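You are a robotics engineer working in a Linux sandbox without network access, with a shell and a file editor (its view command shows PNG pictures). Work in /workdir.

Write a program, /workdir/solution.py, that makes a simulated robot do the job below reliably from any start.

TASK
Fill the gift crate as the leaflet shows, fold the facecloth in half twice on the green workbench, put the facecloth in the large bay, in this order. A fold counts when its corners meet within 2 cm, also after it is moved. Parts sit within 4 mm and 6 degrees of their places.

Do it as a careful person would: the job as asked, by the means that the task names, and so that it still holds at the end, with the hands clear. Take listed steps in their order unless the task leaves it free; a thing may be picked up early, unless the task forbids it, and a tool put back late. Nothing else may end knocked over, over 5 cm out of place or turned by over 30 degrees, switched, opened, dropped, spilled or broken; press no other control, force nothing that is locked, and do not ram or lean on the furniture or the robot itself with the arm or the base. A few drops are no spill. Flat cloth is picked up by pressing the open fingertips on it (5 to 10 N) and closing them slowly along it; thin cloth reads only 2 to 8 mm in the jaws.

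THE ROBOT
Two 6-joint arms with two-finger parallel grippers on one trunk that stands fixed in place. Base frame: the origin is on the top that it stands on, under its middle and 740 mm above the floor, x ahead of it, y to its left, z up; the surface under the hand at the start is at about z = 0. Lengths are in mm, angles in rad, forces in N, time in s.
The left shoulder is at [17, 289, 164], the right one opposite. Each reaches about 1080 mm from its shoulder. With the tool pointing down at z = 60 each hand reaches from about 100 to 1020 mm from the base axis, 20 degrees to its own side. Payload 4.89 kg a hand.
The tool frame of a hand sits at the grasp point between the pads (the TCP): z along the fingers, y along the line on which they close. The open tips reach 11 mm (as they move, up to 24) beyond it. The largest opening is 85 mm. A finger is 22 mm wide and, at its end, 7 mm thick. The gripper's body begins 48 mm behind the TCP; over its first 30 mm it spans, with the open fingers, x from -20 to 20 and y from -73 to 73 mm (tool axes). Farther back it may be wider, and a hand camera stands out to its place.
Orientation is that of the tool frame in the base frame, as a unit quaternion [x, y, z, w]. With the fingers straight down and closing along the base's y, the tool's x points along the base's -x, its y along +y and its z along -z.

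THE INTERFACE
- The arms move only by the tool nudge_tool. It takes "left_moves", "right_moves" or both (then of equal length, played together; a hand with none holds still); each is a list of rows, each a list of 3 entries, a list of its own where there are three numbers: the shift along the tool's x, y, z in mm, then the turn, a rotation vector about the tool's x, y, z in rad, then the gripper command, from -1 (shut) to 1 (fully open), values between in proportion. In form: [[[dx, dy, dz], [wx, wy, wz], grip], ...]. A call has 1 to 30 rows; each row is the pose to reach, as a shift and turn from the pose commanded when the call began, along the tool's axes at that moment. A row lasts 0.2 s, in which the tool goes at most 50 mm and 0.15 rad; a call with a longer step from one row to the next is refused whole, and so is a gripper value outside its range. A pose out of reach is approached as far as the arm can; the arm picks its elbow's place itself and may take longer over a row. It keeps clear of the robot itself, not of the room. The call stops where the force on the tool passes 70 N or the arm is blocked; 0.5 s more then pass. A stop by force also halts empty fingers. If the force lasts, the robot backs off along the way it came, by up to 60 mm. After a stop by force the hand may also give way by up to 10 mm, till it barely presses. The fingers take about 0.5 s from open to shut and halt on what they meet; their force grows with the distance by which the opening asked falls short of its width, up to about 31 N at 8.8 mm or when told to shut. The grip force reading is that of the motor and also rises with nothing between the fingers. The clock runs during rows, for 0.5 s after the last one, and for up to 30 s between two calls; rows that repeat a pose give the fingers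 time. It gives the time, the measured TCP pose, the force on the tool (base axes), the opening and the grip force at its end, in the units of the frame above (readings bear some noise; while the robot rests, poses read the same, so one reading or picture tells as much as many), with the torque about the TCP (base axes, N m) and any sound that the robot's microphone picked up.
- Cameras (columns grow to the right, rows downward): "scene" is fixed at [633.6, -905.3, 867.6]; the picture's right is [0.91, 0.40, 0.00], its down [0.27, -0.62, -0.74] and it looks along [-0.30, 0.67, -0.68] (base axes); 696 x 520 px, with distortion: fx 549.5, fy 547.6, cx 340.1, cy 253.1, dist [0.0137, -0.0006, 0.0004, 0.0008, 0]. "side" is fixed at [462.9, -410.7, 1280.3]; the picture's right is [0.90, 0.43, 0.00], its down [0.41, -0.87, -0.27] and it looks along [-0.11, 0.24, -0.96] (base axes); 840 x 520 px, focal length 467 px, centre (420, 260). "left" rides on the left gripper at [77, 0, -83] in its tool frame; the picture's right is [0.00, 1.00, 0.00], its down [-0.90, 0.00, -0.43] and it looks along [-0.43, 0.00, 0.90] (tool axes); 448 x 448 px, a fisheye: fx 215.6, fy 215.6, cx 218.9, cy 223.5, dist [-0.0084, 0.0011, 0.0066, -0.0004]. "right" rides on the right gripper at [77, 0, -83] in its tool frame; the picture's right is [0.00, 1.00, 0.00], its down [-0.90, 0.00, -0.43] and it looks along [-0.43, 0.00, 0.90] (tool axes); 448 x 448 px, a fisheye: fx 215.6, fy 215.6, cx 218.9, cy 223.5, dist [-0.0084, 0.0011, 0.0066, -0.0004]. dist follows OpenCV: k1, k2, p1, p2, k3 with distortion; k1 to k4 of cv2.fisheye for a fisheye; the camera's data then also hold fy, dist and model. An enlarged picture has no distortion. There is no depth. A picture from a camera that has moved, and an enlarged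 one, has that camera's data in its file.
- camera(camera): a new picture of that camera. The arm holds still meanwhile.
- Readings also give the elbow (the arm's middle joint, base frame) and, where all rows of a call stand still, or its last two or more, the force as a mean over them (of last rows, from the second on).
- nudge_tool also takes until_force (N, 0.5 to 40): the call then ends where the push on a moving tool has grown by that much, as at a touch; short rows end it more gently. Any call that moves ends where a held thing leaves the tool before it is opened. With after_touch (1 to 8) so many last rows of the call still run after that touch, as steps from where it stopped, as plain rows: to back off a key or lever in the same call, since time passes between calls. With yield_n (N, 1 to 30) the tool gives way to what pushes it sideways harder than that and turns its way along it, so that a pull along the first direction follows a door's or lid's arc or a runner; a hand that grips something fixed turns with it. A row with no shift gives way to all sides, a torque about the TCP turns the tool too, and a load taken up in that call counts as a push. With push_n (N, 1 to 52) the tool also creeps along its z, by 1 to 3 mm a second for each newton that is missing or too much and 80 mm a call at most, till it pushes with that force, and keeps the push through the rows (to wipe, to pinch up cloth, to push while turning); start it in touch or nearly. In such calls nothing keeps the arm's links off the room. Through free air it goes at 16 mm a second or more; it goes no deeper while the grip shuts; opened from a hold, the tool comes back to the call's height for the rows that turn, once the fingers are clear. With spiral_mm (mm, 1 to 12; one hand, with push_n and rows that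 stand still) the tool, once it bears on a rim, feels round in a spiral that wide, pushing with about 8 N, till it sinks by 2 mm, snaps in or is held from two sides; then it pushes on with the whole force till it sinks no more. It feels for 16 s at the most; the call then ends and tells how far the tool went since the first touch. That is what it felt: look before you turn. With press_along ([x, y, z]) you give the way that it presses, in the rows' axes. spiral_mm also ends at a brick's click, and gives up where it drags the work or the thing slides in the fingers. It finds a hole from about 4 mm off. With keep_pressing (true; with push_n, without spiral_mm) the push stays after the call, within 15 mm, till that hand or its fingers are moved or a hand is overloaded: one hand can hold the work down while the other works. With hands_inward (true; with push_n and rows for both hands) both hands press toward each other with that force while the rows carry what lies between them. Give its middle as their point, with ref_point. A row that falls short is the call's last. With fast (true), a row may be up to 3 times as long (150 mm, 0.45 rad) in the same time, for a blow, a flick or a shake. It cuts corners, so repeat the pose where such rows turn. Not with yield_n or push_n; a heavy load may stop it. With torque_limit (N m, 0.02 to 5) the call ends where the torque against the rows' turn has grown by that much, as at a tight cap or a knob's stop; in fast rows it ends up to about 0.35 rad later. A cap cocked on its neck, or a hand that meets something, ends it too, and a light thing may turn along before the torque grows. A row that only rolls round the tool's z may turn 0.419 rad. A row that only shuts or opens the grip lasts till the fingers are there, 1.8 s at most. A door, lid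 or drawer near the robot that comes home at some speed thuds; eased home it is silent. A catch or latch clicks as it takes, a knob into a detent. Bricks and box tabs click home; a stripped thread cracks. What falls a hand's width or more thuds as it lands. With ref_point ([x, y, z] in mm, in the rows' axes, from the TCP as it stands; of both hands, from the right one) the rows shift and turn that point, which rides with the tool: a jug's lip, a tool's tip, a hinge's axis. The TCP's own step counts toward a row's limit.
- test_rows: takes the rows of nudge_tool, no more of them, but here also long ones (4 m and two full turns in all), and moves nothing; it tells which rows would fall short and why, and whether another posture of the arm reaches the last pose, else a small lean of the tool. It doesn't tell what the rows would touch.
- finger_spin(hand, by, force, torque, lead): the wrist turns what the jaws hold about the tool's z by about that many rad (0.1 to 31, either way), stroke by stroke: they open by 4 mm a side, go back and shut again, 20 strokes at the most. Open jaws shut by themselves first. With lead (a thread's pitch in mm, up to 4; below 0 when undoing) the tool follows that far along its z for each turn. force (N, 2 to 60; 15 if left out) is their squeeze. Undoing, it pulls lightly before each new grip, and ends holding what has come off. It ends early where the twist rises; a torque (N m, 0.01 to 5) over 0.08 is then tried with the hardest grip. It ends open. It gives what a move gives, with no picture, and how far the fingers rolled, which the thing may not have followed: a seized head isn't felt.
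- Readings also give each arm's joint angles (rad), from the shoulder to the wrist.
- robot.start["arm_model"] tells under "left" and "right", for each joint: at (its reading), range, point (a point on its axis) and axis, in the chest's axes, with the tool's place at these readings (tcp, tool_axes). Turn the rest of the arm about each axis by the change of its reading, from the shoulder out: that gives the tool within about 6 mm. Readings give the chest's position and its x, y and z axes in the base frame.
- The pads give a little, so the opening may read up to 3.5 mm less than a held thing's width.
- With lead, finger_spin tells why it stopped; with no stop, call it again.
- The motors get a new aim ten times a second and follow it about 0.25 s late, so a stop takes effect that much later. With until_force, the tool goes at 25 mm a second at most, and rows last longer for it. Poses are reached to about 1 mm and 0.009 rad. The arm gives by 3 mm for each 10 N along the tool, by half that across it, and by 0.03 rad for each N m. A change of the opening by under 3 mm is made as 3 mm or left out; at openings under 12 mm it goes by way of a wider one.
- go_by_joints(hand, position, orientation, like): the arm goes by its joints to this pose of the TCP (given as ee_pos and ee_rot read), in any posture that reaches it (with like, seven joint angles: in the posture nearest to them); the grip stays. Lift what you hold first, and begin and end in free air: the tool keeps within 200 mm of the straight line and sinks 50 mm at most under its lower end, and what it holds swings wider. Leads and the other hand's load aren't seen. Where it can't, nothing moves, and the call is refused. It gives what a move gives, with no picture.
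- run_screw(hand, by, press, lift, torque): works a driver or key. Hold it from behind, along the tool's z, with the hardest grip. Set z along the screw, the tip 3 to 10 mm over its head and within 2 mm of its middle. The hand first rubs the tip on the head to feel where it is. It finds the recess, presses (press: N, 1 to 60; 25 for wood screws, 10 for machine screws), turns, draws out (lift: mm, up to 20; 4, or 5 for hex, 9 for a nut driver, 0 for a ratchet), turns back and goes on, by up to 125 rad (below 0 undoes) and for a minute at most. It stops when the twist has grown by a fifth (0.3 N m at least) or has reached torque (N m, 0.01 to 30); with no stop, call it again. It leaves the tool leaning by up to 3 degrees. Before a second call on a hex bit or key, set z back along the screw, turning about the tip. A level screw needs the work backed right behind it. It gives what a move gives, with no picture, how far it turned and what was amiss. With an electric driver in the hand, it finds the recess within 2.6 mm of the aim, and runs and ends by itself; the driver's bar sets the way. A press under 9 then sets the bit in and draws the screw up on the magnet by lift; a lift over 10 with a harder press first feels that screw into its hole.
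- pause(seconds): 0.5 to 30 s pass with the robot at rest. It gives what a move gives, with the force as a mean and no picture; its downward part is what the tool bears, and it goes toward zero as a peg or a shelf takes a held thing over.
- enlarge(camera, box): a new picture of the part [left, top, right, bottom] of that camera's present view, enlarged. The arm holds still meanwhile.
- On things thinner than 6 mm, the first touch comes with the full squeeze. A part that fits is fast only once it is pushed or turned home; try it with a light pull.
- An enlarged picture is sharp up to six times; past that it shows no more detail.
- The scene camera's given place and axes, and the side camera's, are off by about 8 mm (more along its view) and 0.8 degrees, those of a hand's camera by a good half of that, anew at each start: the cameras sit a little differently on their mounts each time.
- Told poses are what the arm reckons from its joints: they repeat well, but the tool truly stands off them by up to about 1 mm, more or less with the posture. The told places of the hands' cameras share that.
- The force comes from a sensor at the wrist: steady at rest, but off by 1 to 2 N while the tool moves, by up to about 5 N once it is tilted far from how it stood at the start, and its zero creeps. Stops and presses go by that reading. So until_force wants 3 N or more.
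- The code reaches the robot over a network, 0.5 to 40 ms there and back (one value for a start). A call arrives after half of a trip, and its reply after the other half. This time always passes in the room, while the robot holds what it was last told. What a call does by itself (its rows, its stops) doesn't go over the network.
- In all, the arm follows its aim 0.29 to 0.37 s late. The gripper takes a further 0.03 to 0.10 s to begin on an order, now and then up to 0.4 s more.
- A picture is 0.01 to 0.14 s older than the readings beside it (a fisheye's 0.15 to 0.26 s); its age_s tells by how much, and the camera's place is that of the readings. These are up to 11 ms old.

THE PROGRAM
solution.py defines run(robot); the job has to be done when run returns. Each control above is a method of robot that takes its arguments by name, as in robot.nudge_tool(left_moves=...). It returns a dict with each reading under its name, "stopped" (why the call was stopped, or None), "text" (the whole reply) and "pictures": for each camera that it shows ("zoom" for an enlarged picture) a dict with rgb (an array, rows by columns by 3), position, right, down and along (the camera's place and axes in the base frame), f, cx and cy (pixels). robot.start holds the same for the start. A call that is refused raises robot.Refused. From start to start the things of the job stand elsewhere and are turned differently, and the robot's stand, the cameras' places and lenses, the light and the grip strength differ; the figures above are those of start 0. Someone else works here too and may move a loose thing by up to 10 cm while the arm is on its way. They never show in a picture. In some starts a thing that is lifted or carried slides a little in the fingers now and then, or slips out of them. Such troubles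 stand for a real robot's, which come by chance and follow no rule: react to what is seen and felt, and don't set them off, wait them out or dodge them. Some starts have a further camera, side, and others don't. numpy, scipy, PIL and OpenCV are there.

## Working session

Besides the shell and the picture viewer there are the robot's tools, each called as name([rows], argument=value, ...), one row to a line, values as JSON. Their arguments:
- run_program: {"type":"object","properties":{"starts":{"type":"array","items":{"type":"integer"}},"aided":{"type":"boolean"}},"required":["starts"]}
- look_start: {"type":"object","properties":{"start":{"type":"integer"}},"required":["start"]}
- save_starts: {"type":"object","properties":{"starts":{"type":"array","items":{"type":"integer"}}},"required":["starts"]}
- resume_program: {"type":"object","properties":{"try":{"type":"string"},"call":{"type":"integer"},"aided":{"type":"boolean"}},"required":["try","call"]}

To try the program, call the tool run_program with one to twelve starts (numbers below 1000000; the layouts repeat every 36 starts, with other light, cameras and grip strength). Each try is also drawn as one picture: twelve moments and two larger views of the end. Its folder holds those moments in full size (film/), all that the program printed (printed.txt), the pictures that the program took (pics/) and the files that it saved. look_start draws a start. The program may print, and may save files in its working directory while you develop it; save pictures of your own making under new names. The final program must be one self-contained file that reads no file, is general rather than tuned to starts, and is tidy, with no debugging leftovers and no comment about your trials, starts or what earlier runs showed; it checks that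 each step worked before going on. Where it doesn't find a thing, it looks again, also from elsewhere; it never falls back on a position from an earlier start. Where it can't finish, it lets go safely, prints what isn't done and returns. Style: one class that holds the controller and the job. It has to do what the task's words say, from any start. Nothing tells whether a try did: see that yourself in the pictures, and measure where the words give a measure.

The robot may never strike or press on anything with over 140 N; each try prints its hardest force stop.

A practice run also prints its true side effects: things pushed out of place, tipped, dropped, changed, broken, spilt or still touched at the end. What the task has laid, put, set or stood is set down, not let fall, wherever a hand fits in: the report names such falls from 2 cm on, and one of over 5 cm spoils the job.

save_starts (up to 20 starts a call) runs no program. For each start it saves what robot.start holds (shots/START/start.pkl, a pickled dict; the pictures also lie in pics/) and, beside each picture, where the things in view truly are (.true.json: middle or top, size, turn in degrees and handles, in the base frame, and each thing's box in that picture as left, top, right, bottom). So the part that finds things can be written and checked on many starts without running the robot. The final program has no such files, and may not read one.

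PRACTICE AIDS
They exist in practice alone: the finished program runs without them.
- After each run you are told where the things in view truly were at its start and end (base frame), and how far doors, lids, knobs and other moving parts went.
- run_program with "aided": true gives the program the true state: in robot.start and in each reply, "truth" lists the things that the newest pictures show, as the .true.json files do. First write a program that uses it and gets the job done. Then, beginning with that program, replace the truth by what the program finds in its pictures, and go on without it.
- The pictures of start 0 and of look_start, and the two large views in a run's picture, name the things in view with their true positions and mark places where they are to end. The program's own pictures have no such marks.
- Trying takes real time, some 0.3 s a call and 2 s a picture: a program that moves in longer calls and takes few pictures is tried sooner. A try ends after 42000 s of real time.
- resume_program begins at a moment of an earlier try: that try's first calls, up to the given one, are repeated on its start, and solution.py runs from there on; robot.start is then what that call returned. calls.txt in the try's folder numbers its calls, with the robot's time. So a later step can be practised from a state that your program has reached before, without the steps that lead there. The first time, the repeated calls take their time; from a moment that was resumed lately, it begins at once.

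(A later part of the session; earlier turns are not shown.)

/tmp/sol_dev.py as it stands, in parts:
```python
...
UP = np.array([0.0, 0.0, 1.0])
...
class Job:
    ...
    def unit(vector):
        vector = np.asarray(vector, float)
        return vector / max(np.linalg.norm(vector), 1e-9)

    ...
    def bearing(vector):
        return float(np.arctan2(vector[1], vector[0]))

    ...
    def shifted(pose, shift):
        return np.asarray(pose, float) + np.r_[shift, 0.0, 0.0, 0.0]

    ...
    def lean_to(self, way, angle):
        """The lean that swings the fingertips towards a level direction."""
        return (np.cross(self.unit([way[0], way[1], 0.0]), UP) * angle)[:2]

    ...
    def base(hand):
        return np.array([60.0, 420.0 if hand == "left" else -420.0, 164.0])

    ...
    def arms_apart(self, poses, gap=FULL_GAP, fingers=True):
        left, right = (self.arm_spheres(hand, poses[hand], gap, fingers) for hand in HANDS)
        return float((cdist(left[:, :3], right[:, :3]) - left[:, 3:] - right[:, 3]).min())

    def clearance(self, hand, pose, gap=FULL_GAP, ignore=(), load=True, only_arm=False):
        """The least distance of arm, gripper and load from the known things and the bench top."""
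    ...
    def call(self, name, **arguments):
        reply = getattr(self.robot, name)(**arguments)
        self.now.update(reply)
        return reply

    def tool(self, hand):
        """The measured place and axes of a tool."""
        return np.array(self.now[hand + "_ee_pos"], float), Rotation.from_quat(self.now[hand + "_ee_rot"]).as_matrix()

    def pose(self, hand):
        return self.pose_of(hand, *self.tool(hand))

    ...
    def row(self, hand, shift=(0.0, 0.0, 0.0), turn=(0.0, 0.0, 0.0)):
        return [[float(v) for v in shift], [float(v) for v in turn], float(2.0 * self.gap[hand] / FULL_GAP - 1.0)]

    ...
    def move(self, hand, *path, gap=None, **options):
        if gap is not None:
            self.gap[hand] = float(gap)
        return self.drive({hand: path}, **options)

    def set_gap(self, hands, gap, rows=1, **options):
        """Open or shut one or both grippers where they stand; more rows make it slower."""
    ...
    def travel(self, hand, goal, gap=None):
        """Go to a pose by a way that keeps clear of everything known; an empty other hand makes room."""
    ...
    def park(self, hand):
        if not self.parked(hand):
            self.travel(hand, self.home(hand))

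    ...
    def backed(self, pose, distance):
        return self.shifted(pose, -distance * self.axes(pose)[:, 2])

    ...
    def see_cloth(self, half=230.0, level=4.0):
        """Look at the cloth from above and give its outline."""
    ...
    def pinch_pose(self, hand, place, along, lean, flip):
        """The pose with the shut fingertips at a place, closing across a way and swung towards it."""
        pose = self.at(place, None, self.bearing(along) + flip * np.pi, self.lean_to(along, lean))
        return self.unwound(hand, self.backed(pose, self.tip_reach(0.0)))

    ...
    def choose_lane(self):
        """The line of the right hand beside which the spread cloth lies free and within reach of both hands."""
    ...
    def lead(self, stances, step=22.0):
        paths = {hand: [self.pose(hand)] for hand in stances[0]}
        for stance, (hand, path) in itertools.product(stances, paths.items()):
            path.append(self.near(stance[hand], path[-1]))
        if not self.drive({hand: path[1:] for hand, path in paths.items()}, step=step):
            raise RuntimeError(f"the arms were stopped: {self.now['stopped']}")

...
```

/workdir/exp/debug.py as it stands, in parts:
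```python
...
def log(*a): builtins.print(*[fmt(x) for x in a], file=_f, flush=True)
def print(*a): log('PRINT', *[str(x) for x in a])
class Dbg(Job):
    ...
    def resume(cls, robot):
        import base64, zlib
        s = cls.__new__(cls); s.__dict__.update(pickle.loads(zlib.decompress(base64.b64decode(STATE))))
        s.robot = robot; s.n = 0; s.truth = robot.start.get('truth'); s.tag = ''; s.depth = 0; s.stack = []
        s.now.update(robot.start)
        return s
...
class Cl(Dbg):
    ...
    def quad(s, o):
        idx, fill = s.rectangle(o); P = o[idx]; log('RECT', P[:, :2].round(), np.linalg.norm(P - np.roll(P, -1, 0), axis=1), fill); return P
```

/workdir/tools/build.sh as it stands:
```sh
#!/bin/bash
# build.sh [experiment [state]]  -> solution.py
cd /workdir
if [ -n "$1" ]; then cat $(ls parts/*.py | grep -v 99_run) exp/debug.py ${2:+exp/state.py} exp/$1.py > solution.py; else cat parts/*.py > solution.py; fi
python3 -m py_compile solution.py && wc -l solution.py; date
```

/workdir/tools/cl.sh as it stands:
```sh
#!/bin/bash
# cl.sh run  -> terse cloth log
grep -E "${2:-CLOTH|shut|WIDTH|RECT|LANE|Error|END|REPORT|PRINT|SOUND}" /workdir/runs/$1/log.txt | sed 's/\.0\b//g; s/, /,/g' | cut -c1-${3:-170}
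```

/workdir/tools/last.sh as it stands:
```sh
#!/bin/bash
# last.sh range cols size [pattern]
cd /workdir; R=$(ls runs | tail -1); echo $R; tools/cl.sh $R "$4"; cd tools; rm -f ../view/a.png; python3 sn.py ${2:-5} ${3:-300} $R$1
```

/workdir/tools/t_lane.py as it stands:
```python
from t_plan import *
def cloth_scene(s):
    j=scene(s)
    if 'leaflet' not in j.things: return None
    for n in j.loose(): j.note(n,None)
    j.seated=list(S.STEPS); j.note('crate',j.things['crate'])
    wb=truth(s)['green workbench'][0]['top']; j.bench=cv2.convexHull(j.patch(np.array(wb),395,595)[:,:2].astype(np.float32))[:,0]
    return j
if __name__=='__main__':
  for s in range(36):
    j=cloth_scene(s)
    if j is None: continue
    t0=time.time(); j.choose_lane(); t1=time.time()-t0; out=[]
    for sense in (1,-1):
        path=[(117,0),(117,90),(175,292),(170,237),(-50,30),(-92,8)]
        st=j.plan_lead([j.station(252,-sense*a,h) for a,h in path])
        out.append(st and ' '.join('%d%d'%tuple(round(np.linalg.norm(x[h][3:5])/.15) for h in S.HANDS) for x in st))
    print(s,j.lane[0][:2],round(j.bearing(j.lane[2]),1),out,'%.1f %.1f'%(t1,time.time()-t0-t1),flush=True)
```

View /workdir/view/a.png

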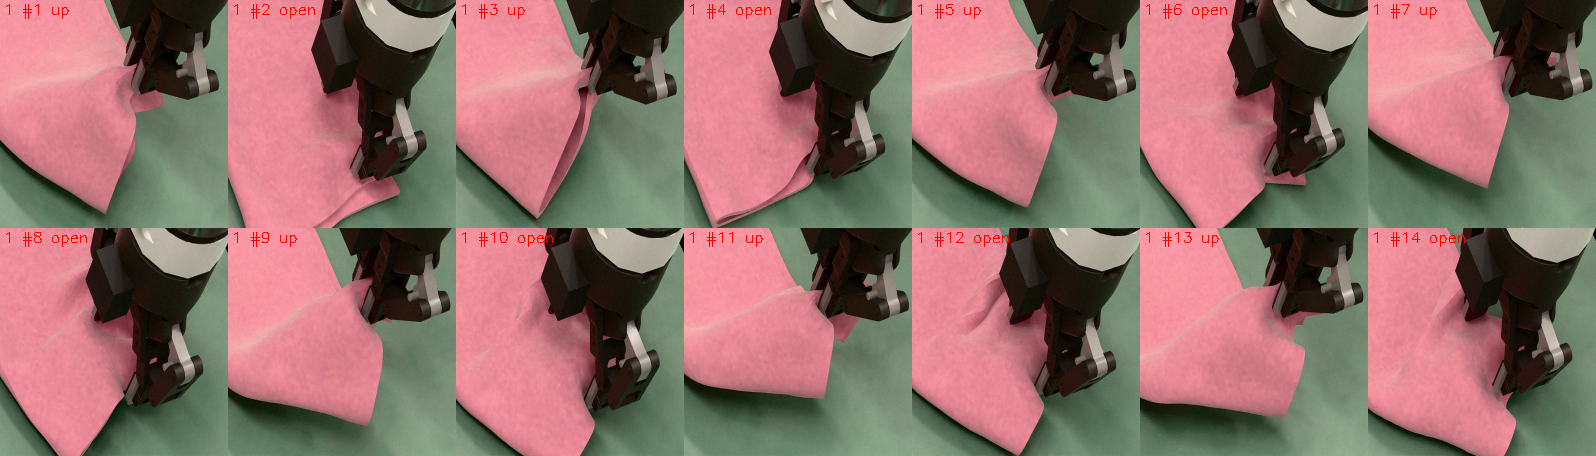

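```bash
cd /workdir
cat > exp/c5.py <<'E'

def run(robot):
    s = Cl.resume(robot); s.snaps = False; s.half = 150
    try:
        s.park('right')
        P = s.quad(s.see_cloth())
        k = np.argmax([(P[i] + P[(i + 1) % 4]) @ s.lane[1] for i in range(4)]); P = np.roll(P, -k, 0)
        a, b = P[:2].mean(0), P[2:].mean(0); inward = s.unit(b - a); along = s.unit(P[1] - P[0]); g, i = 44, 8
        low = s.pinch_pose('left', a + i * inward, along, 0, 0)
        s.travel('left', s.shifted(low, UP * 80), gap=g); s.lead([{'left': s.shifted(low, UP * 22)}])
        s.move('left', s.shifted(s.pose('left'), -UP * 34), step=4.0, until_force=4.0)
        d = s.tool('left')[1].T @ inward * g / 2; rows = []
        for t in (.2, .4, .6, .8, 1, 1, 1, 1):
            s.gap['left'] = g * (1 - t); rows.append(s.row('left', d * t))
        s.call('nudge_tool', left_moves=rows, push_n=7); s.snaps = True
        def at(u, z, lean): return {'left': s.backed(s.at(a + u * inward + z * UP, None, low[5], s.lean_to(-inward, lean)), 24)}
        s.lead([at(35, 30, 0), at(70, 80, 0)], 16); s.lead([at(110, 105, 0), at(150, 115, .1)], 16); s.lead([at(200, 100, .3), at(245, 65, .5)], 16); s.lead([at(275, 32, .6)], 12)
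        s.set_gap('left', 30, rows=4); s.snaps = False
        s.lead([at(295, 45, .6), at(310, 120, .4)])
        s.quad(s.see_cloth())
    except Exception: log(traceback.format_exc())
    log('END', s.calls, s.now['time_s'])
E
tools/build.sh c5 state
```

```text
1836 solution.py
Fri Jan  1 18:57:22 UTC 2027
```

resume_program(try="020_start1", call=90, aided=true)

```text
start 1: the program ran to its end; ended at 243 s after 14 calls; force stops 0; side effects: face cloth is still touched; picture: runs/023_start1/film.png
truly, at the start (base frame, mm): pine gift crate middle [558.0, 6.0, 20.0], turned 95.0 degrees; long divider middle [550.0, -183.0, 26.0], turned 180.0 degrees; short divider middle [649.0, -240.0, 26.0], turned 90.0 degrees; short divider middle [583.0, -240.0, 26.0], turned 90.0 degrees; short divider middle [517.0, -240.0, 26.0], turned 90.0 degrees; short divider middle [451.0, -240.0, 26.0], turned 90.0 degrees; pink serum bottle middle [649.0, -472.0, 42.0], turned 16.0 degrees; teal toner flask middle [743.0, -223.0, 48.0], turned -59.0 degrees; orange sun lotion bottle middle [569.0, -469.0, 20.0], turned 175.0 degrees; purple night cream jar middle [413.0, -454.0, 28.0], turned -86.0 degrees; blue cleanser bottle middle [600.0, -310.0, 47.0], turned -180.0 degrees; facecloth middle [524.0, 361.0, 23.0], its own corners [[501.0, 292.0, 3.0], [581.0, 358.0, 3.0], [535.0, 511.0, 3.0], [458.0, 282.0, 3.0]], 30% lying open; green workbench top [350.0, 80.0, 0.0], turned 90.0 degrees; large bay top [585.0, 8.0, 5.0], turned 95.0 degrees; board of gift parts middle [550.0, -280.0, 8.0], turned 90.0 degrees; gift set leaflet middle [236.0, -42.0, 133.0], turned 76.0 degrees
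truly, at the end (base frame, mm): pine gift crate middle [558.0, 6.0, 20.0], turned 95.0 degrees; long divider middle [550.0, -183.0, 26.0], turned 180.0 degrees; short divider middle [649.0, -240.0, 26.0], turned 90.0 degrees; short divider middle [583.0, -240.0, 26.0], turned 90.0 degrees; short divider middle [517.0, -240.0, 26.0], turned 90.0 degrees; short divider middle [451.0, -240.0, 26.0], turned 90.0 degrees; pink serum bottle middle [649.0, -472.0, 42.0], turned 16.0 degrees; teal toner flask middle [743.0, -223.0, 48.0], turned -59.0 degrees; orange sun lotion bottle middle [569.0, -469.0, 20.0], turned 175.0 degrees; purple night cream jar middle [413.0, -454.0, 28.0], turned -86.0 degrees; blue cleanser bottle middle [600.0, -310.0, 47.0], turned -180.0 degrees; facecloth middle [457.0, 346.0, 15.0], its own corners [[359.0, 290.0, 5.0], [397.0, 439.0, 3.0], [368.0, 305.0, 35.0], [363.0, 283.0, 8.0]], 34% lying open; green workbench top [350.0, 80.0, 0.0], turned 90.0 degrees; large bay top [585.0, 8.0, 5.0], turned 95.0 degrees; gift set leaflet middle [252.0, -47.0, 133.0], turned 80.0 degrees; board of gift parts middle [550.0, -280.0, 8.0], turned 90.0 degrees
```

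```bash
/workdir/tools/last.sh :1:7 6 266
```

```text
023_start1
CLOTH see v1 call 92 t 220.1 [[355,284,5],[478,552,3],[482,542,9],[360,277,8]] 0.53 16
RECT [[357,285],[485,222],[616,495],[482,554]] [143.14,302.73,147.42,296.34] 0.97
CLOTH snap lead v1 call 99 t 237.1 [[359,290,5],[481,556,3],[460,505,80],[363,283,8]] 0.49 92
CLOTH snap lead v1 call 101 t 239.1 [[359,290,5],[432,505,15],[414,395,112],[363,283,8]] 0.4 130
CLOTH snap lead v1 call 103 t 241.4 [[359,290,5],[400,449,3],[375,315,51],[363,283,8]] 0.35 79
    raise RuntimeError(f"the arms were stopped: {self.now['stopped']}")
RuntimeError: the arms were stopped: it cannot get there
END 104 242.8
```

View /workdir/view/a.png

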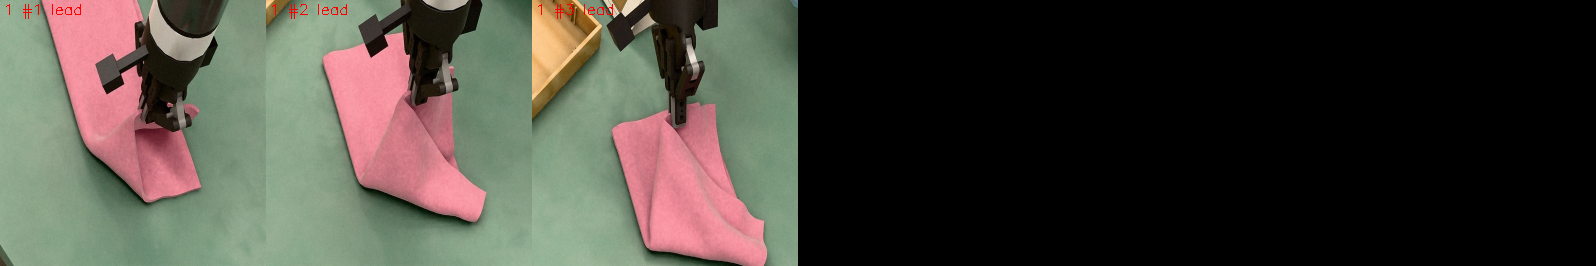

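```bash
cd /workdir && cd tools && cat > t_r1.py <<'E'
from t_lane import *
import itertools
def opts(j,h,place,way,free):
    rad=j.unit((place-j.base(h))*[1,1,0]); out=[]
    for name,d,ang in [('0',way,0)]+[(n+str(int(a*10)),d,a) for a in (.2,.4,.6,.8) for n,d in ((('e',way),('o',rad),('i',-rad)) if free else (('e',way),('n',-way)))]:
        pose=j.backed(j.at(place,None,j.bearing(way),j.lean_to(d,ang)),24)
        c=j.clearance(h,pose,40)
        if c>8: out.append((ang,name,pose))
    return out
def solve(j,places,free):
    O=[opts(j,h,*places[h],free) for h in S.HANDS]
    if not O[0]: return 'L--'
    if not O[1]: return 'R--'
    for a,b in sorted(itertools.product(*O),key=lambda ab:ab[0][0]**2+ab[1][0]**2):
        if j.arms_apart({'left':a[2],'right':b[2]},40)>30: return a[1]+'/'+b[1]
    return 'AA'
for s in (0,1,2,3,4,8,9,10,15,17,19,23,24,31):
    j=cloth_scene(s); j.choose_lane(); m,ac,al=j.lane; out=[]
    for a,z in ((19,0),(-20,300),(25,258),(135,143),(100,92),(17,13)):
        p=m+(a-20)*ac+z*S.UP; out.append(solve(j,{'left':(p-130*al,al),'right':(p+130*al,-al)},z>50))
    out.append('|')
    for a,z in ((-117,0),(0,100),(117,20)):
        p=m+a*al+z*S.UP; out.append(solve(j,{'left':(p+108*ac,-ac),'right':(p,ac)},z>50))
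    print(s,m[:2].round(),round(j.bearing(al),1),*out,flush=True)
E
python3 t_r1.py
```

```text
0 [440. 220.] -0.2 0/0 0/0 0/0 0/o2 0/o2 0/0 | e2/0 0/e2 0/e2
1 [440. 276.] -0.4 0/n2 0/0 0/o2 0/o4 0/o2 0/0 | e4/0 0/e2 0/e2
2 [420. 199.] -0.4 R-- 0/0 0/0 0/o2 0/o2 0/n2 | e4/0 0/e2 0/e2
3 [420. 201.] -0.6 0/0 0/0 0/0 0/0 0/0 0/0 | e4/0 0/e2 0/e2
4 [460. 308.] -0.4 0/n2 0/o2 0/o2 0/o6 0/o4 0/n2 | e4/0 e2/e2 0/e2
8 [440. 194.] -0.2 0/0 0/0 0/0 0/o2 0/0 0/0 | 0/e2 0/e2 0/e2
9 [460. 232.] -0.2 0/n2 0/0 0/o2 0/o4 0/o2 0/0 | 0/e2 0/e2 0/e2
10 [420. 266.] -0.6 n2/n2 0/0 0/0 0/o4 0/o4 0/n2 | AA e2/e2 0/e2
15 [480. 206.] 0.0 0/0 0/o2 0/o2 0/o2 0/o2 0/0 | 0/e2 0/e2 0/e2
17 [420. 128.] -0.4 0/0 0/0 0/0 0/0 0/0 0/0 | e2/0 0/e2 0/e2
19 [480. 243.] -0.2 0/0 0/o2 0/o2 0/o4 0/o2 0/0 | 0/e2 0/e2 0/e2
23 [460. 210.] 0.0 R-- 0/0 0/o2 0/o4 0/o2 R-- | 0/e2 0/e2 0/e2
24 [480. 180.] 0.0 0/0 0/0 0/0 0/o2 0/0 0/0 | 0/e2 0/e2 0/e2
31 [440. 261.] -0.4 0/0 0/0 0/0 0/o4 0/o2 0/0 | e4/0 0/e2 0/e2
```

```bash
cd /workdir && wc -l parts/*.py exp/*.py tools/*
```

```text
    74 parts/00_head.py
   326 parts/10_motion.py
   117 parts/20_camera.py
   175 parts/25_fit.py
   160 parts/27_find.py
   149 parts/30_scene.py
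   431 parts/35_parts.py
   267 parts/40_cloth.py
    23 parts/90_job.py
    73 exp/c1.py
    22 exp/c2.py
    14 exp/c3.py
    10 exp/c4.py
    22 exp/c5.py
    52 exp/d1.py
    90 exp/debug.py
     9 exp/e1.py
    15 exp/e2.py
     7 exp/e3.py
    16 exp/e4.py
    94 exp/lib0.py
     2 exp/state.py
    23 tools/arm.py
     5 tools/build.sh
     3 tools/cl.sh
    13 tools/colours.py
    19 tools/cv.py
    37 tools/dev.py
     3 tools/last.sh
    14 tools/mont.py
     9 tools/res.py
    31 tools/scatter.py
    21 tools/sn.py
    15 tools/t_al.py
     9 tools/t_c1.py
    42 tools/t_dims.py
    17 tools/t_div.py
    15 tools/t_f2.py
    23 tools/t_find.py
     9 tools/t_l12.py
    18 tools/t_lane.py
     7 tools/t_leaf.py
    10 tools/t_lying.py
    24 tools/t_map.py
    29 tools/t_plan.py
    30 tools/t_prof.py
    24 tools/t_r1.py
    20 tools/t_way.py
    13 tools/t_x.py
    12 tools/truth.py
    11 tools/vv.py
  2654 total
```

```bash
cd /workdir && cat parts/00_head.py parts/10_motion.py
```

```text
"""Fill the gift crate, fold the facecloth in half twice and lay it in the large bay.

A pose is [x, y, z, lean_x, lean_y, yaw]: the tool points straight down, is turned by yaw
about the vertical and then leant by the level rotation vector (lean_x, lean_y).
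Lengths are in mm, angles in rad, forces in N.
"""
import itertools

import cv2
import numpy as np
from scipy import ndimage
from scipy.optimize import least_squares
from scipy.spatial.distance import cdist
from scipy.spatial.transform import Rotation

HANDS = ("left", "right")
UP = np.array([0.0, 0.0, 1.0])
TOOL_DOWN = np.diag([-1.0, 1.0, -1.0])
FULL_GAP = 85.0

MOUNT_SLACK = (5.0, 5.0, 8.0, 0.01, 0.01, 0.01)
SLACK_FREE = (30.0, 30.0, 10.0, 0.2, 0.2, 0.4)
SLACK_NEAR = (5.0, 5.0, 3.0, 0.05, 0.05, 0.1)
SLACK_FIXED = (0.3, 0.3, 0.3, 0.003, 0.003, 0.003)
SLACK_LEVEL = (30.0, 30.0, 0.01, 1e-4, 1e-4, 0.3)
SLACK_RESTING = (10.0, 10.0, 0.2, 0.002, 0.002, 0.2)
SLACK_COARSE = (30.0, 30.0, 5.0, 0.01, 0.01, 0.3)

NAMES = {"long": "long divider", "short": "short divider", "pink": "pink bottle", "teal": "teal flask",
         "orange": "orange bottle", "purple": "purple jar", "blue": "blue bottle"}

# Hue, its spread and the least saturation.
COLOURS = {"wood": (42.0, 12.5, 0.25), "brown": (20.0, 10.0, 0.28), "orange": (24.0, 9.0, 0.58),
           "bench": (132.0, 34.0, 0.08), "teal": (177.0, 11.0, 0.45), "blue": (218.0, 16.0, 0.4),
           "purple": (272.0, 20.0, 0.3), "pink": (342.0, 20.0, 0.18), "white": (0.0, 180.0, 0.0)}

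BOARD_TOP = 8.0
CRATE_HALF = (126.0, 129.0, 20.0)
CRATE_FLOOR, SLOT_TOP, CRATE_RIM = 5.0, 36.5, 40.0
DIVIDERS = {"long": (122.5, 2.0, 18.0), "short": (22.5, 2.0, 18.0)}
# Radius, heights of shoulder and neck, radius of the cap, whole height.
BOTTLES = {"pink": (19.2, 52.0, 62.0, 10.1, 84.0), "teal": (20.0, 71.0, 79.0, 12.0, 96.0),
           "orange": (19.8, 59.5, 67.0, 16.7, 86.0), "purple": (20.5, 39.0, 41.5, 20.3, 56.0),
           "blue": (19.5, 52.0, 61.0, 13.8, 78.0)}
# The leaflet's steps: each part with its place in the crate, x towards the large bay, and its turn.
STEPS = ([("long", -72.0, 0.0, np.pi / 2)] + [("short", -97.0, y, 0.0) for y in (-75.0, -25.0, 25.0, 75.0)]
         + [(kind, -97.0, 50.0 * bay - 100.0, 0.0) for bay, kind in enumerate(("pink", "teal", "orange", "purple", "blue"))])
LEAFLET_HALF = 210.0
LEAFLET_FACE = ((96.0, 2.0), (-45.0, 265.0))
CLOTH_SIDE = 300.0
# A pinch: the opening it starts with, and how far it lies from the side and from the held edge of the cloth.
PINCH_GAP, PINCH_ASIDE, PINCH_INSET = 50.0, 24.0, 33.0
FOLD_ASIDE = 20.0


class Job:
    """The controller of both arms and the job that they do."""

    def __init__(self, robot):
        self.robot = robot
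        self.start = robot.start
        self.now = dict(robot.start)
        self.gap = {hand: FULL_GAP for hand in HANDS}
        self.mount = {hand: np.zeros(6) for hand in HANDS}
        self.lens = {hand: self.lens_in_tool(hand) for hand in HANDS}
        self.gain = {hand: np.ones(3) for hand in HANDS}
        self.held = {hand: None for hand in HANDS}
        self.things = {}
        self.bench = np.zeros((0, 2), np.float32)
        self.cloth = None
        self.lane = None
        self.seated = []
        self.tried = []
        self.obstacles = {"mast": self.rings([(z, 36.0) for z in np.arange(0.0, 1000.0, 40.0)])[::3]}

    # ------------------------------------------------------------------ geometry

    @staticmethod
    def turn(vector):
        return Rotation.from_rotvec(vector).as_matrix()

    @staticmethod
    def unit(vector):
        vector = np.asarray(vector, float)
        return vector / max(np.linalg.norm(vector), 1e-9)

    @staticmethod
    def heading(angle):
        return np.array([np.cos(angle), np.sin(angle), 0.0])

    @staticmethod
    def bearing(vector):
        return float(np.arctan2(vector[1], vector[0]))

    @staticmethod
    def wrap(angle, near=0.0, period=2 * np.pi):
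        return near + (angle - near + period / 2) % period - period / 2

    @staticmethod
    def at(point, z=None, yaw=0.0, lean=(0.0, 0.0)):
        """A pose at this point, or over it at the height z."""
        return np.array([point[0], point[1], point[2] if z is None else z, lean[0], lean[1], yaw], float)

    @staticmethod
    def shifted(pose, shift):
        return np.asarray(pose, float) + np.r_[shift, 0.0, 0.0, 0.0]

    def near(self, pose, other):
        """The same pose with its yaw changed by whole turns to that of another."""
        return self.at(pose, None, self.wrap(pose[5], other[5]), pose[3:5])

    def lean_to(self, way, angle):
        """The lean that swings the fingertips towards a level direction."""
        return (np.cross(self.unit([way[0], way[1], 0.0]), UP) * angle)[:2]

    def axes(self, pose):
        return self.turn([pose[3], pose[4], 0.0]) @ self.turn([0.0, 0.0, pose[5]]) @ TOOL_DOWN

    def pose_of(self, hand, point, axes):
        """The pose with these tool axes, its yaw in the range that the wrist has there."""
        swing = np.cross(-UP, axes[:, 2])
        lean = self.unit(swing) * np.arctan2(np.linalg.norm(swing), -axes[2, 2])
        yaw = self.bearing((self.turn(-lean) @ axes @ TOOL_DOWN)[:, 0])
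        return self.unwound(hand, self.at(point, None, yaw, lean))

    # ------------------------------------------------------------------ the arms' shape

    @staticmethod
    def other(hand):
        return HANDS[1 - HANDS.index(hand)]

    @staticmethod
    def base(hand):
        return np.array([60.0, 420.0 if hand == "left" else -420.0, 164.0])

    def outward(self, hand, point):
        """The heading of the arm that holds its tool upright at this point."""
        way = np.asarray(point[:2]) - self.base(hand)[:2]
        aside = np.arcsin(134.0 / max(np.linalg.norm(way), 134.0))
        return self.bearing(way) + (aside if hand == "left" else -aside)

    def twist(self, hand, pose):
        """How far the wrist is rolled from the middle of its range, in the sense of the yaw."""
        axes = self.axes(pose)
        cross = np.cross(axes[:, 2], np.cross(UP, self.heading(self.outward(hand, pose[:3] - 242.0 * axes[:, 2]))))
        return -np.arctan2(cross @ axes[:, 1], -cross @ axes[:, 0])

    def unwound(self, hand, pose):
        """The same pose with its yaw changed by whole turns into the range of the wrist."""
        twist = self.twist(hand, pose)
        return self.at(pose, None, self.wrap(pose[5] - twist, self.outward(hand, pose)) + twist, pose[3:5])

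    def posture(self, hand, pose):
        """Joint angles and link capsules of the elbow-up arm at a pose; None if out of reach."""
        side = 1.0 if hand == "right" else -1.0
        axes, base = self.axes(pose), self.base(hand)
        wrist = pose[:3] - 242.0 * axes[:, 2]
        if np.linalg.norm((wrist - base)[:2]) < 150.0:
            return None
        heading = self.outward(hand, wrist)
        ahead = self.heading(heading)
        inward = side * np.cross(UP, ahead)
        cross = side * np.cross(axes[:, 2], inward)
        if np.linalg.norm(cross) < 0.25:
            return None
        cross = self.unit(cross)
        knuckle = wrist - 100.0 * cross
        forearm_end = knuckle - 127.0 * inward
        out, rise = (forearm_end - base) @ ahead, forearm_end[2] - base[2]
        span = np.hypot(out, rise)
        if not 170.0 < span < 795.0:
            return None
        shoulder_lean = np.arctan2(out, rise) - np.arccos((425.0**2 + span**2 - 392.0**2) / (850.0 * span))
        elbow_bend = np.pi - np.arccos((425.0**2 + 392.0**2 - span**2) / (850.0 * 392.0))
        pitch = shoulder_lean + elbow_bend - np.arctan2(cross @ ahead, cross[2]) + np.pi / 2
        bend = np.arccos(np.clip(axes[:, 2] @ inward, -1.0, 1.0))
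        roll = side * np.arctan2(cross @ axes[:, 1], -cross @ axes[:, 0])
        joints = np.array([side * heading, shoulder_lean, 0.0, elbow_bend, pitch, bend, roll])
        limits = np.array(self.start["arm_model"][hand]["range"])
        if np.any((joints < limits[:, 0] + 0.03)[[0, 1, 3, 4, 5, 6]] | (joints > limits[:, 1] - 0.03)[[0, 1, 3, 4, 5, 6]]):
            return None
        shoulder = base + 138.0 * inward
        elbow = shoulder + 425.0 * (np.sin(shoulder_lean) * ahead + np.cos(shoulder_lean) * UP)
        camera = pose[:3] + axes @ [80.0, 0.0, -98.0]
        links = [(shoulder, elbow, 52.0), (shoulder + 20.0 * inward, base, 62.0), (elbow + 9.0 * inward, elbow - 111.0 * inward, 57.0),
                 (elbow - 131.0 * inward, forearm_end, 41.0), (forearm_end - 20.0 * inward, knuckle + 5.0 * inward, 43.0),
                 (knuckle - 10.0 * cross, wrist + 10.0 * cross, 43.0), (wrist - 20.0 * axes[:, 2], pose[:3] - 115.0 * axes[:, 2], 42.0),
                 (camera, pose[:3] - 125.0 * axes[:, 2], 26.0)]
        return {"joints": joints, "links": links}

    @staticmethod
    def tip_reach(gap):
        """How far the fingertips stand beyond the TCP."""
        return float(np.interp(gap, [0, 20, 43, 60, 75, 85], [24.0, 24.0, 22.0, 19.0, 15.0, 11.0]))

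    def hand_boxes(self, gap):
        """The gripper as boxes (middle, half size) in the tool frame."""
        tip, half = self.tip_reach(gap), gap / 2
        boxes = [((0.0, 0.0, -70.0), (20.0, 62.0 + 0.13 * gap, 22.0))]
        for side in (-1.0, 1.0):
            boxes.append(((0.0, side * (half + 3.75), tip - 19.0), (11.0, 3.75, 19.0)))
            boxes.append(((0.0, side * (half + 10.0), tip - 38.0), (14.0, 10.0, 10.0)))
            boxes.append(((0.0, side * (half + 17.0), tip - 58.0), (19.0, 20.0, 10.0)))
        return boxes

    @staticmethod
    def link_distance(points, a, b):
        along = np.clip((points - a) @ (b - a) / ((b - a) @ (b - a)), 0.0, 1.0)
        return np.linalg.norm(points - a - along[:, None] * (b - a), axis=1)

    def arm_spheres(self, hand, pose, gap, fingers=True):
        """An arm with its gripper as spheres: rows of middle and radius."""
        posture = self.posture(hand, pose)
        links = posture["links"] if posture else []
        spheres = [np.c_[np.linspace(a, b, 2 + int(np.linalg.norm(b - a) / 30)), np.full(2 + int(np.linalg.norm(b - a) / 30), radius)]
                   for a, b, radius in links]
        for y, z, radius in ((gap / 2, 10.0, 14.0), (gap / 2 + 8.0, -20.0, 18.0), (gap / 4 + 28.0, -55.0, 26.0), (20.0, -90.0, 34.0))[0 if fingers else 2:]:
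            spheres.append(np.c_[pose[:3] + np.array([[0.0, y, z], [0.0, -y, z]]) @ self.axes(pose).T, [radius] * 2])
        return np.concatenate(spheres)

    def arms_apart(self, poses, gap=FULL_GAP, fingers=True):
        left, right = (self.arm_spheres(hand, poses[hand], gap, fingers) for hand in HANDS)
        return float((cdist(left[:, :3], right[:, :3]) - left[:, 3:] - right[:, 3]).min())

    def clearance(self, hand, pose, gap=FULL_GAP, ignore=(), load=True, only_arm=False):
        """The least distance of arm, gripper and load from the known things and the bench top."""
        posture = self.posture(hand, pose)
        if posture is None:
            return -1000.0
        axes = self.axes(pose)
        least = min(min(a[2], b[2]) - radius for a, b, radius in posture["links"])
        clouds = [cloud for name, cloud in self.obstacles.items() if name not in ignore]
        points = np.concatenate(clouds) if clouds else np.full((1, 3), 1e4)
        for a, b, radius in posture["links"]:
            least = min(least, self.link_distance(points[points[:, 2] > min(a[2], b[2]) - radius - 100.0], a, b)
                        .min(initial=1e4) - radius)
        if only_arm:
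            return float(least)
        local = (points[np.linalg.norm(points - pose[:3], axis=1) < 260.0] - pose[:3]) @ axes
        boxes = self.hand_boxes(gap)
        if load and self.held[hand]:
            corners = self.corners(self.held[hand])
            boxes.append(((corners.max(axis=0) + corners.min(axis=0)) / 2, np.ptp(corners, axis=0) / 2))
        for middle, half in boxes:
            beyond = np.abs(local - middle) - half
            apart = np.linalg.norm(np.maximum(beyond, 0.0), axis=1) + np.minimum(beyond.max(axis=1), 0.0)
            least = min(least, apart.min(initial=1e4))
            if middle[2] < -25.0:
                least = min(least, pose[2] + axes[2] @ middle - np.abs(axes[2]) @ half)
        return float(least)

    def way_clearance(self, hand, path, gap, floor=-np.inf):
        """The least clearance along a path, from the things and from the other arm; it ends early under the floor."""
        other, least = self.other(hand), np.inf
        spheres = self.arm_spheres(other, self.pose(other), self.gap[other])
        for a, b in zip(path, path[1:]):
            for pose in np.linspace(a, b, 2 + int(np.linalg.norm((b - a) * [1, 1, 1, 200, 200, 100]) / 30))[1:]:
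                own = self.arm_spheres(hand, pose, gap)
                apart = (cdist(own[:, :3], spheres[:, :3]) - own[:, 3:] - spheres[:, 3]).min()
                least = min(least, self.clearance(hand, pose, gap), apart - 18.0)
                if least <= floor:
                    return least
        return least

    def ways(self, hand, here, goal):
        """Paths from one pose to another: up, across and down at first, then by ever other detours."""
        top = max(here[2], goal[2])
        for pull, rise in sorted(itertools.product((0.0, 70.0, 140.0, -80.0), (0.0, 30.0, 70.0, 130.0, 210.0, 300.0)),
                                 key=lambda way: abs(way[0]) + way[1]):
            ends = [self.at(pose, min(top + rise, max(top, 480.0)), pose[5], pose[3:5]) for pose in (here, goal)]
            middle = (ends[0] + ends[1]) / 2
            middle = self.shifted(middle, pull * self.unit((self.base(hand) - middle[:3]) * [1, 1, 0]))
            if min(here[2], goal[2]) > 230.0 and not pull and not rise:
                yield [here, goal]
            yield [here, ends[0], middle, ends[1], goal]
        chance = np.random.default_rng(0)
        for spread in np.linspace(60.0, 220.0, 250):
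            vias = [self.shifted(pose, chance.uniform(-spread, spread, 3) + 60.0 * UP) for pose in (here, goal)]
            yield [here, *(self.at(via, max(via[2], 160.0), via[5], via[3:5]) for via in vias), goal]

    def plan_way(self, hand, goal, gap):
        """The first of the ways that keeps clear, or else the clearest, and its clearance."""
        here, best = self.pose(hand), (-np.inf, [goal])
        wanted = min(28.0, self.clearance(hand, here, gap), self.way_clearance(hand, [goal, goal], gap)) - 4.0
        for number, path in enumerate(self.ways(hand, here, goal)):
            least = self.way_clearance(hand, path, gap, best[0] + 1.0)
            if least > best[0] + 1.0:
                best = (least, [pose for before, pose in zip(path, path[1:]) if np.abs(pose - before).max() > 1e-6] or [goal])
            if best[0] >= wanted or (number >= 24 and best[0] > 12.0):
                break
        return best

    # ------------------------------------------------------------------ moving

    def call(self, name, **arguments):
        reply = getattr(self.robot, name)(**arguments)
        self.now.update(reply)
        return reply

    def tool(self, hand):
        """The measured place and axes of a tool."""
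        return np.array(self.now[hand + "_ee_pos"], float), Rotation.from_quat(self.now[hand + "_ee_rot"]).as_matrix()

    def pose(self, hand):
        return self.pose_of(hand, *self.tool(hand))

    def opening(self, hand):
        return self.now[hand + "_finger_gap"]

    def row(self, hand, shift=(0.0, 0.0, 0.0), turn=(0.0, 0.0, 0.0)):
        return [[float(v) for v in shift], [float(v) for v in turn], float(2.0 * self.gap[hand] / FULL_GAP - 1.0)]

    def drive(self, paths, step=46.0, **options):
        """Lead one or both hands through equally many poses. True if they got to the end."""
        paths = {hand: [np.asarray(pose, float) for pose in path] for hand, path in paths.items()}
        last = {hand: self.pose(hand) for hand in paths}
        for _ in range(40):
            last = {hand: self.near(self.pose(hand), last[hand]) for hand in paths}
            origin = {hand: self.tool(hand) for hand in paths}
            rows = {hand: [] for hand in paths}
            first = next(iter(paths))
            while paths[first] and len(rows[first]) < 30:
                ways = {hand: path[0] - last[hand] for hand, path in paths.items()}
                count = max(1, int(np.ceil(max(max(np.linalg.norm(way[:3]) / step,
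                                                   (np.linalg.norm(way[3:5]) + abs(way[5])) / min(0.135, step / 110))
                                               for way in ways.values()))))
                for hand, (place, axes) in origin.items():
                    last[hand] = last[hand] + ways[hand] / count
                    turn = Rotation.from_matrix(axes.T @ self.axes(last[hand])).as_rotvec()
                    rows[hand].append(self.row(hand, axes.T @ (last[hand][:3] - place), turn))
                    if count == 1:
                        paths[hand].pop(0)
                if max(np.linalg.norm(made[-1][1]) for made in rows.values()) > 2.3:
                    break
            if self.call("nudge_tool", **{hand + "_moves": made for hand, made in rows.items()}, **options)["stopped"]:
                return False
            if any(np.linalg.norm(self.tool(hand)[0] - last[hand][:3]) > 12.0 for hand in paths):
                self.now["stopped"] = "it cannot get there"
                return False
            if not paths[first]:
                return True
        return False

    def move(self, hand, *path, gap=None, **options):
        if gap is not None:
            self.gap[hand] = float(gap)
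        return self.drive({hand: path}, **options)

    def set_gap(self, hands, gap, rows=1, **options):
        """Open or shut one or both grippers where they stand; more rows make it slower."""
        moves = {}
        for hand in [hands] if isinstance(hands, str) else hands:
            moves[hand + "_moves"] = []
            for between in np.linspace(self.gap[hand], gap, rows + 1)[1:]:
                self.gap[hand] = float(between)
                moves[hand + "_moves"].append(self.row(hand))
        return self.call("nudge_tool", **moves, **options)

    def go(self, hand, *path, **options):
        if not self.move(hand, *path, **options):
            raise RuntimeError(f"the {hand} arm was stopped: {self.now['stopped']}")

    def go_exactly(self, hand, goal, **options):
        for _ in range(3):
            self.go(hand, goal, **options)
            if np.abs((self.pose(hand) - goal) * [1, 1, 0.5, 60, 60, 120]).max() < 0.15:
                break

    def travel(self, hand, goal, gap=None):
        """Go to a pose by a way that keeps clear of everything known; an empty other hand makes room."""
        goal = self.unwound(hand, goal)
        widest = max(self.gap[hand], gap or 0.0)
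        least, path = self.plan_way(hand, goal, widest)
        if least < 10.0 and not self.held[self.other(hand)] and not self.parked(self.other(hand)) and not self.parked(hand, goal):
            self.park(self.other(hand))
            least, path = self.plan_way(hand, goal, widest)
        if least < -4.0:
            raise RuntimeError(f"no clear way for the {hand} arm")
        self.go(hand, *path, gap=gap, step=36.0 if self.held[hand] else 46.0)

    def home(self, hand):
        """A pose out of the way: as far to the arm's own side as the things there allow."""
        side = 1.0 if hand == "left" else -1.0
        poses = [self.at(self.base(hand) + 430.0 * self.heading(-side * angle), 420.0) for angle in (-0.1, 0.1, 0.3, 0.5, 0.7)]
        return max(poses, key=lambda pose: min(self.clearance(hand, pose, only_arm=True), 35.0))

    def parked(self, hand, pose=None):
        return np.linalg.norm((self.pose(hand) if pose is None else pose)[:3] - self.home(hand)[:3]) < 30.0

    def park(self, hand):
        if not self.parked(hand):
            self.travel(hand, self.home(hand))

    def right_arms(self):
        """Bring an arm that stands in another posture into the one with the elbow up."""
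        for hand in HANDS:
            posture = self.posture(hand, self.pose(hand))
            if posture is None or np.abs(posture["joints"] - self.now[hand + "_joint angles"]).max() > 0.4:
                self.call("go_by_joints", hand=hand, position=self.home(hand)[:3].tolist(), orientation=[0, 1, 0, 0],
                          like=self.posture(hand, self.home(hand))["joints"].tolist())
```

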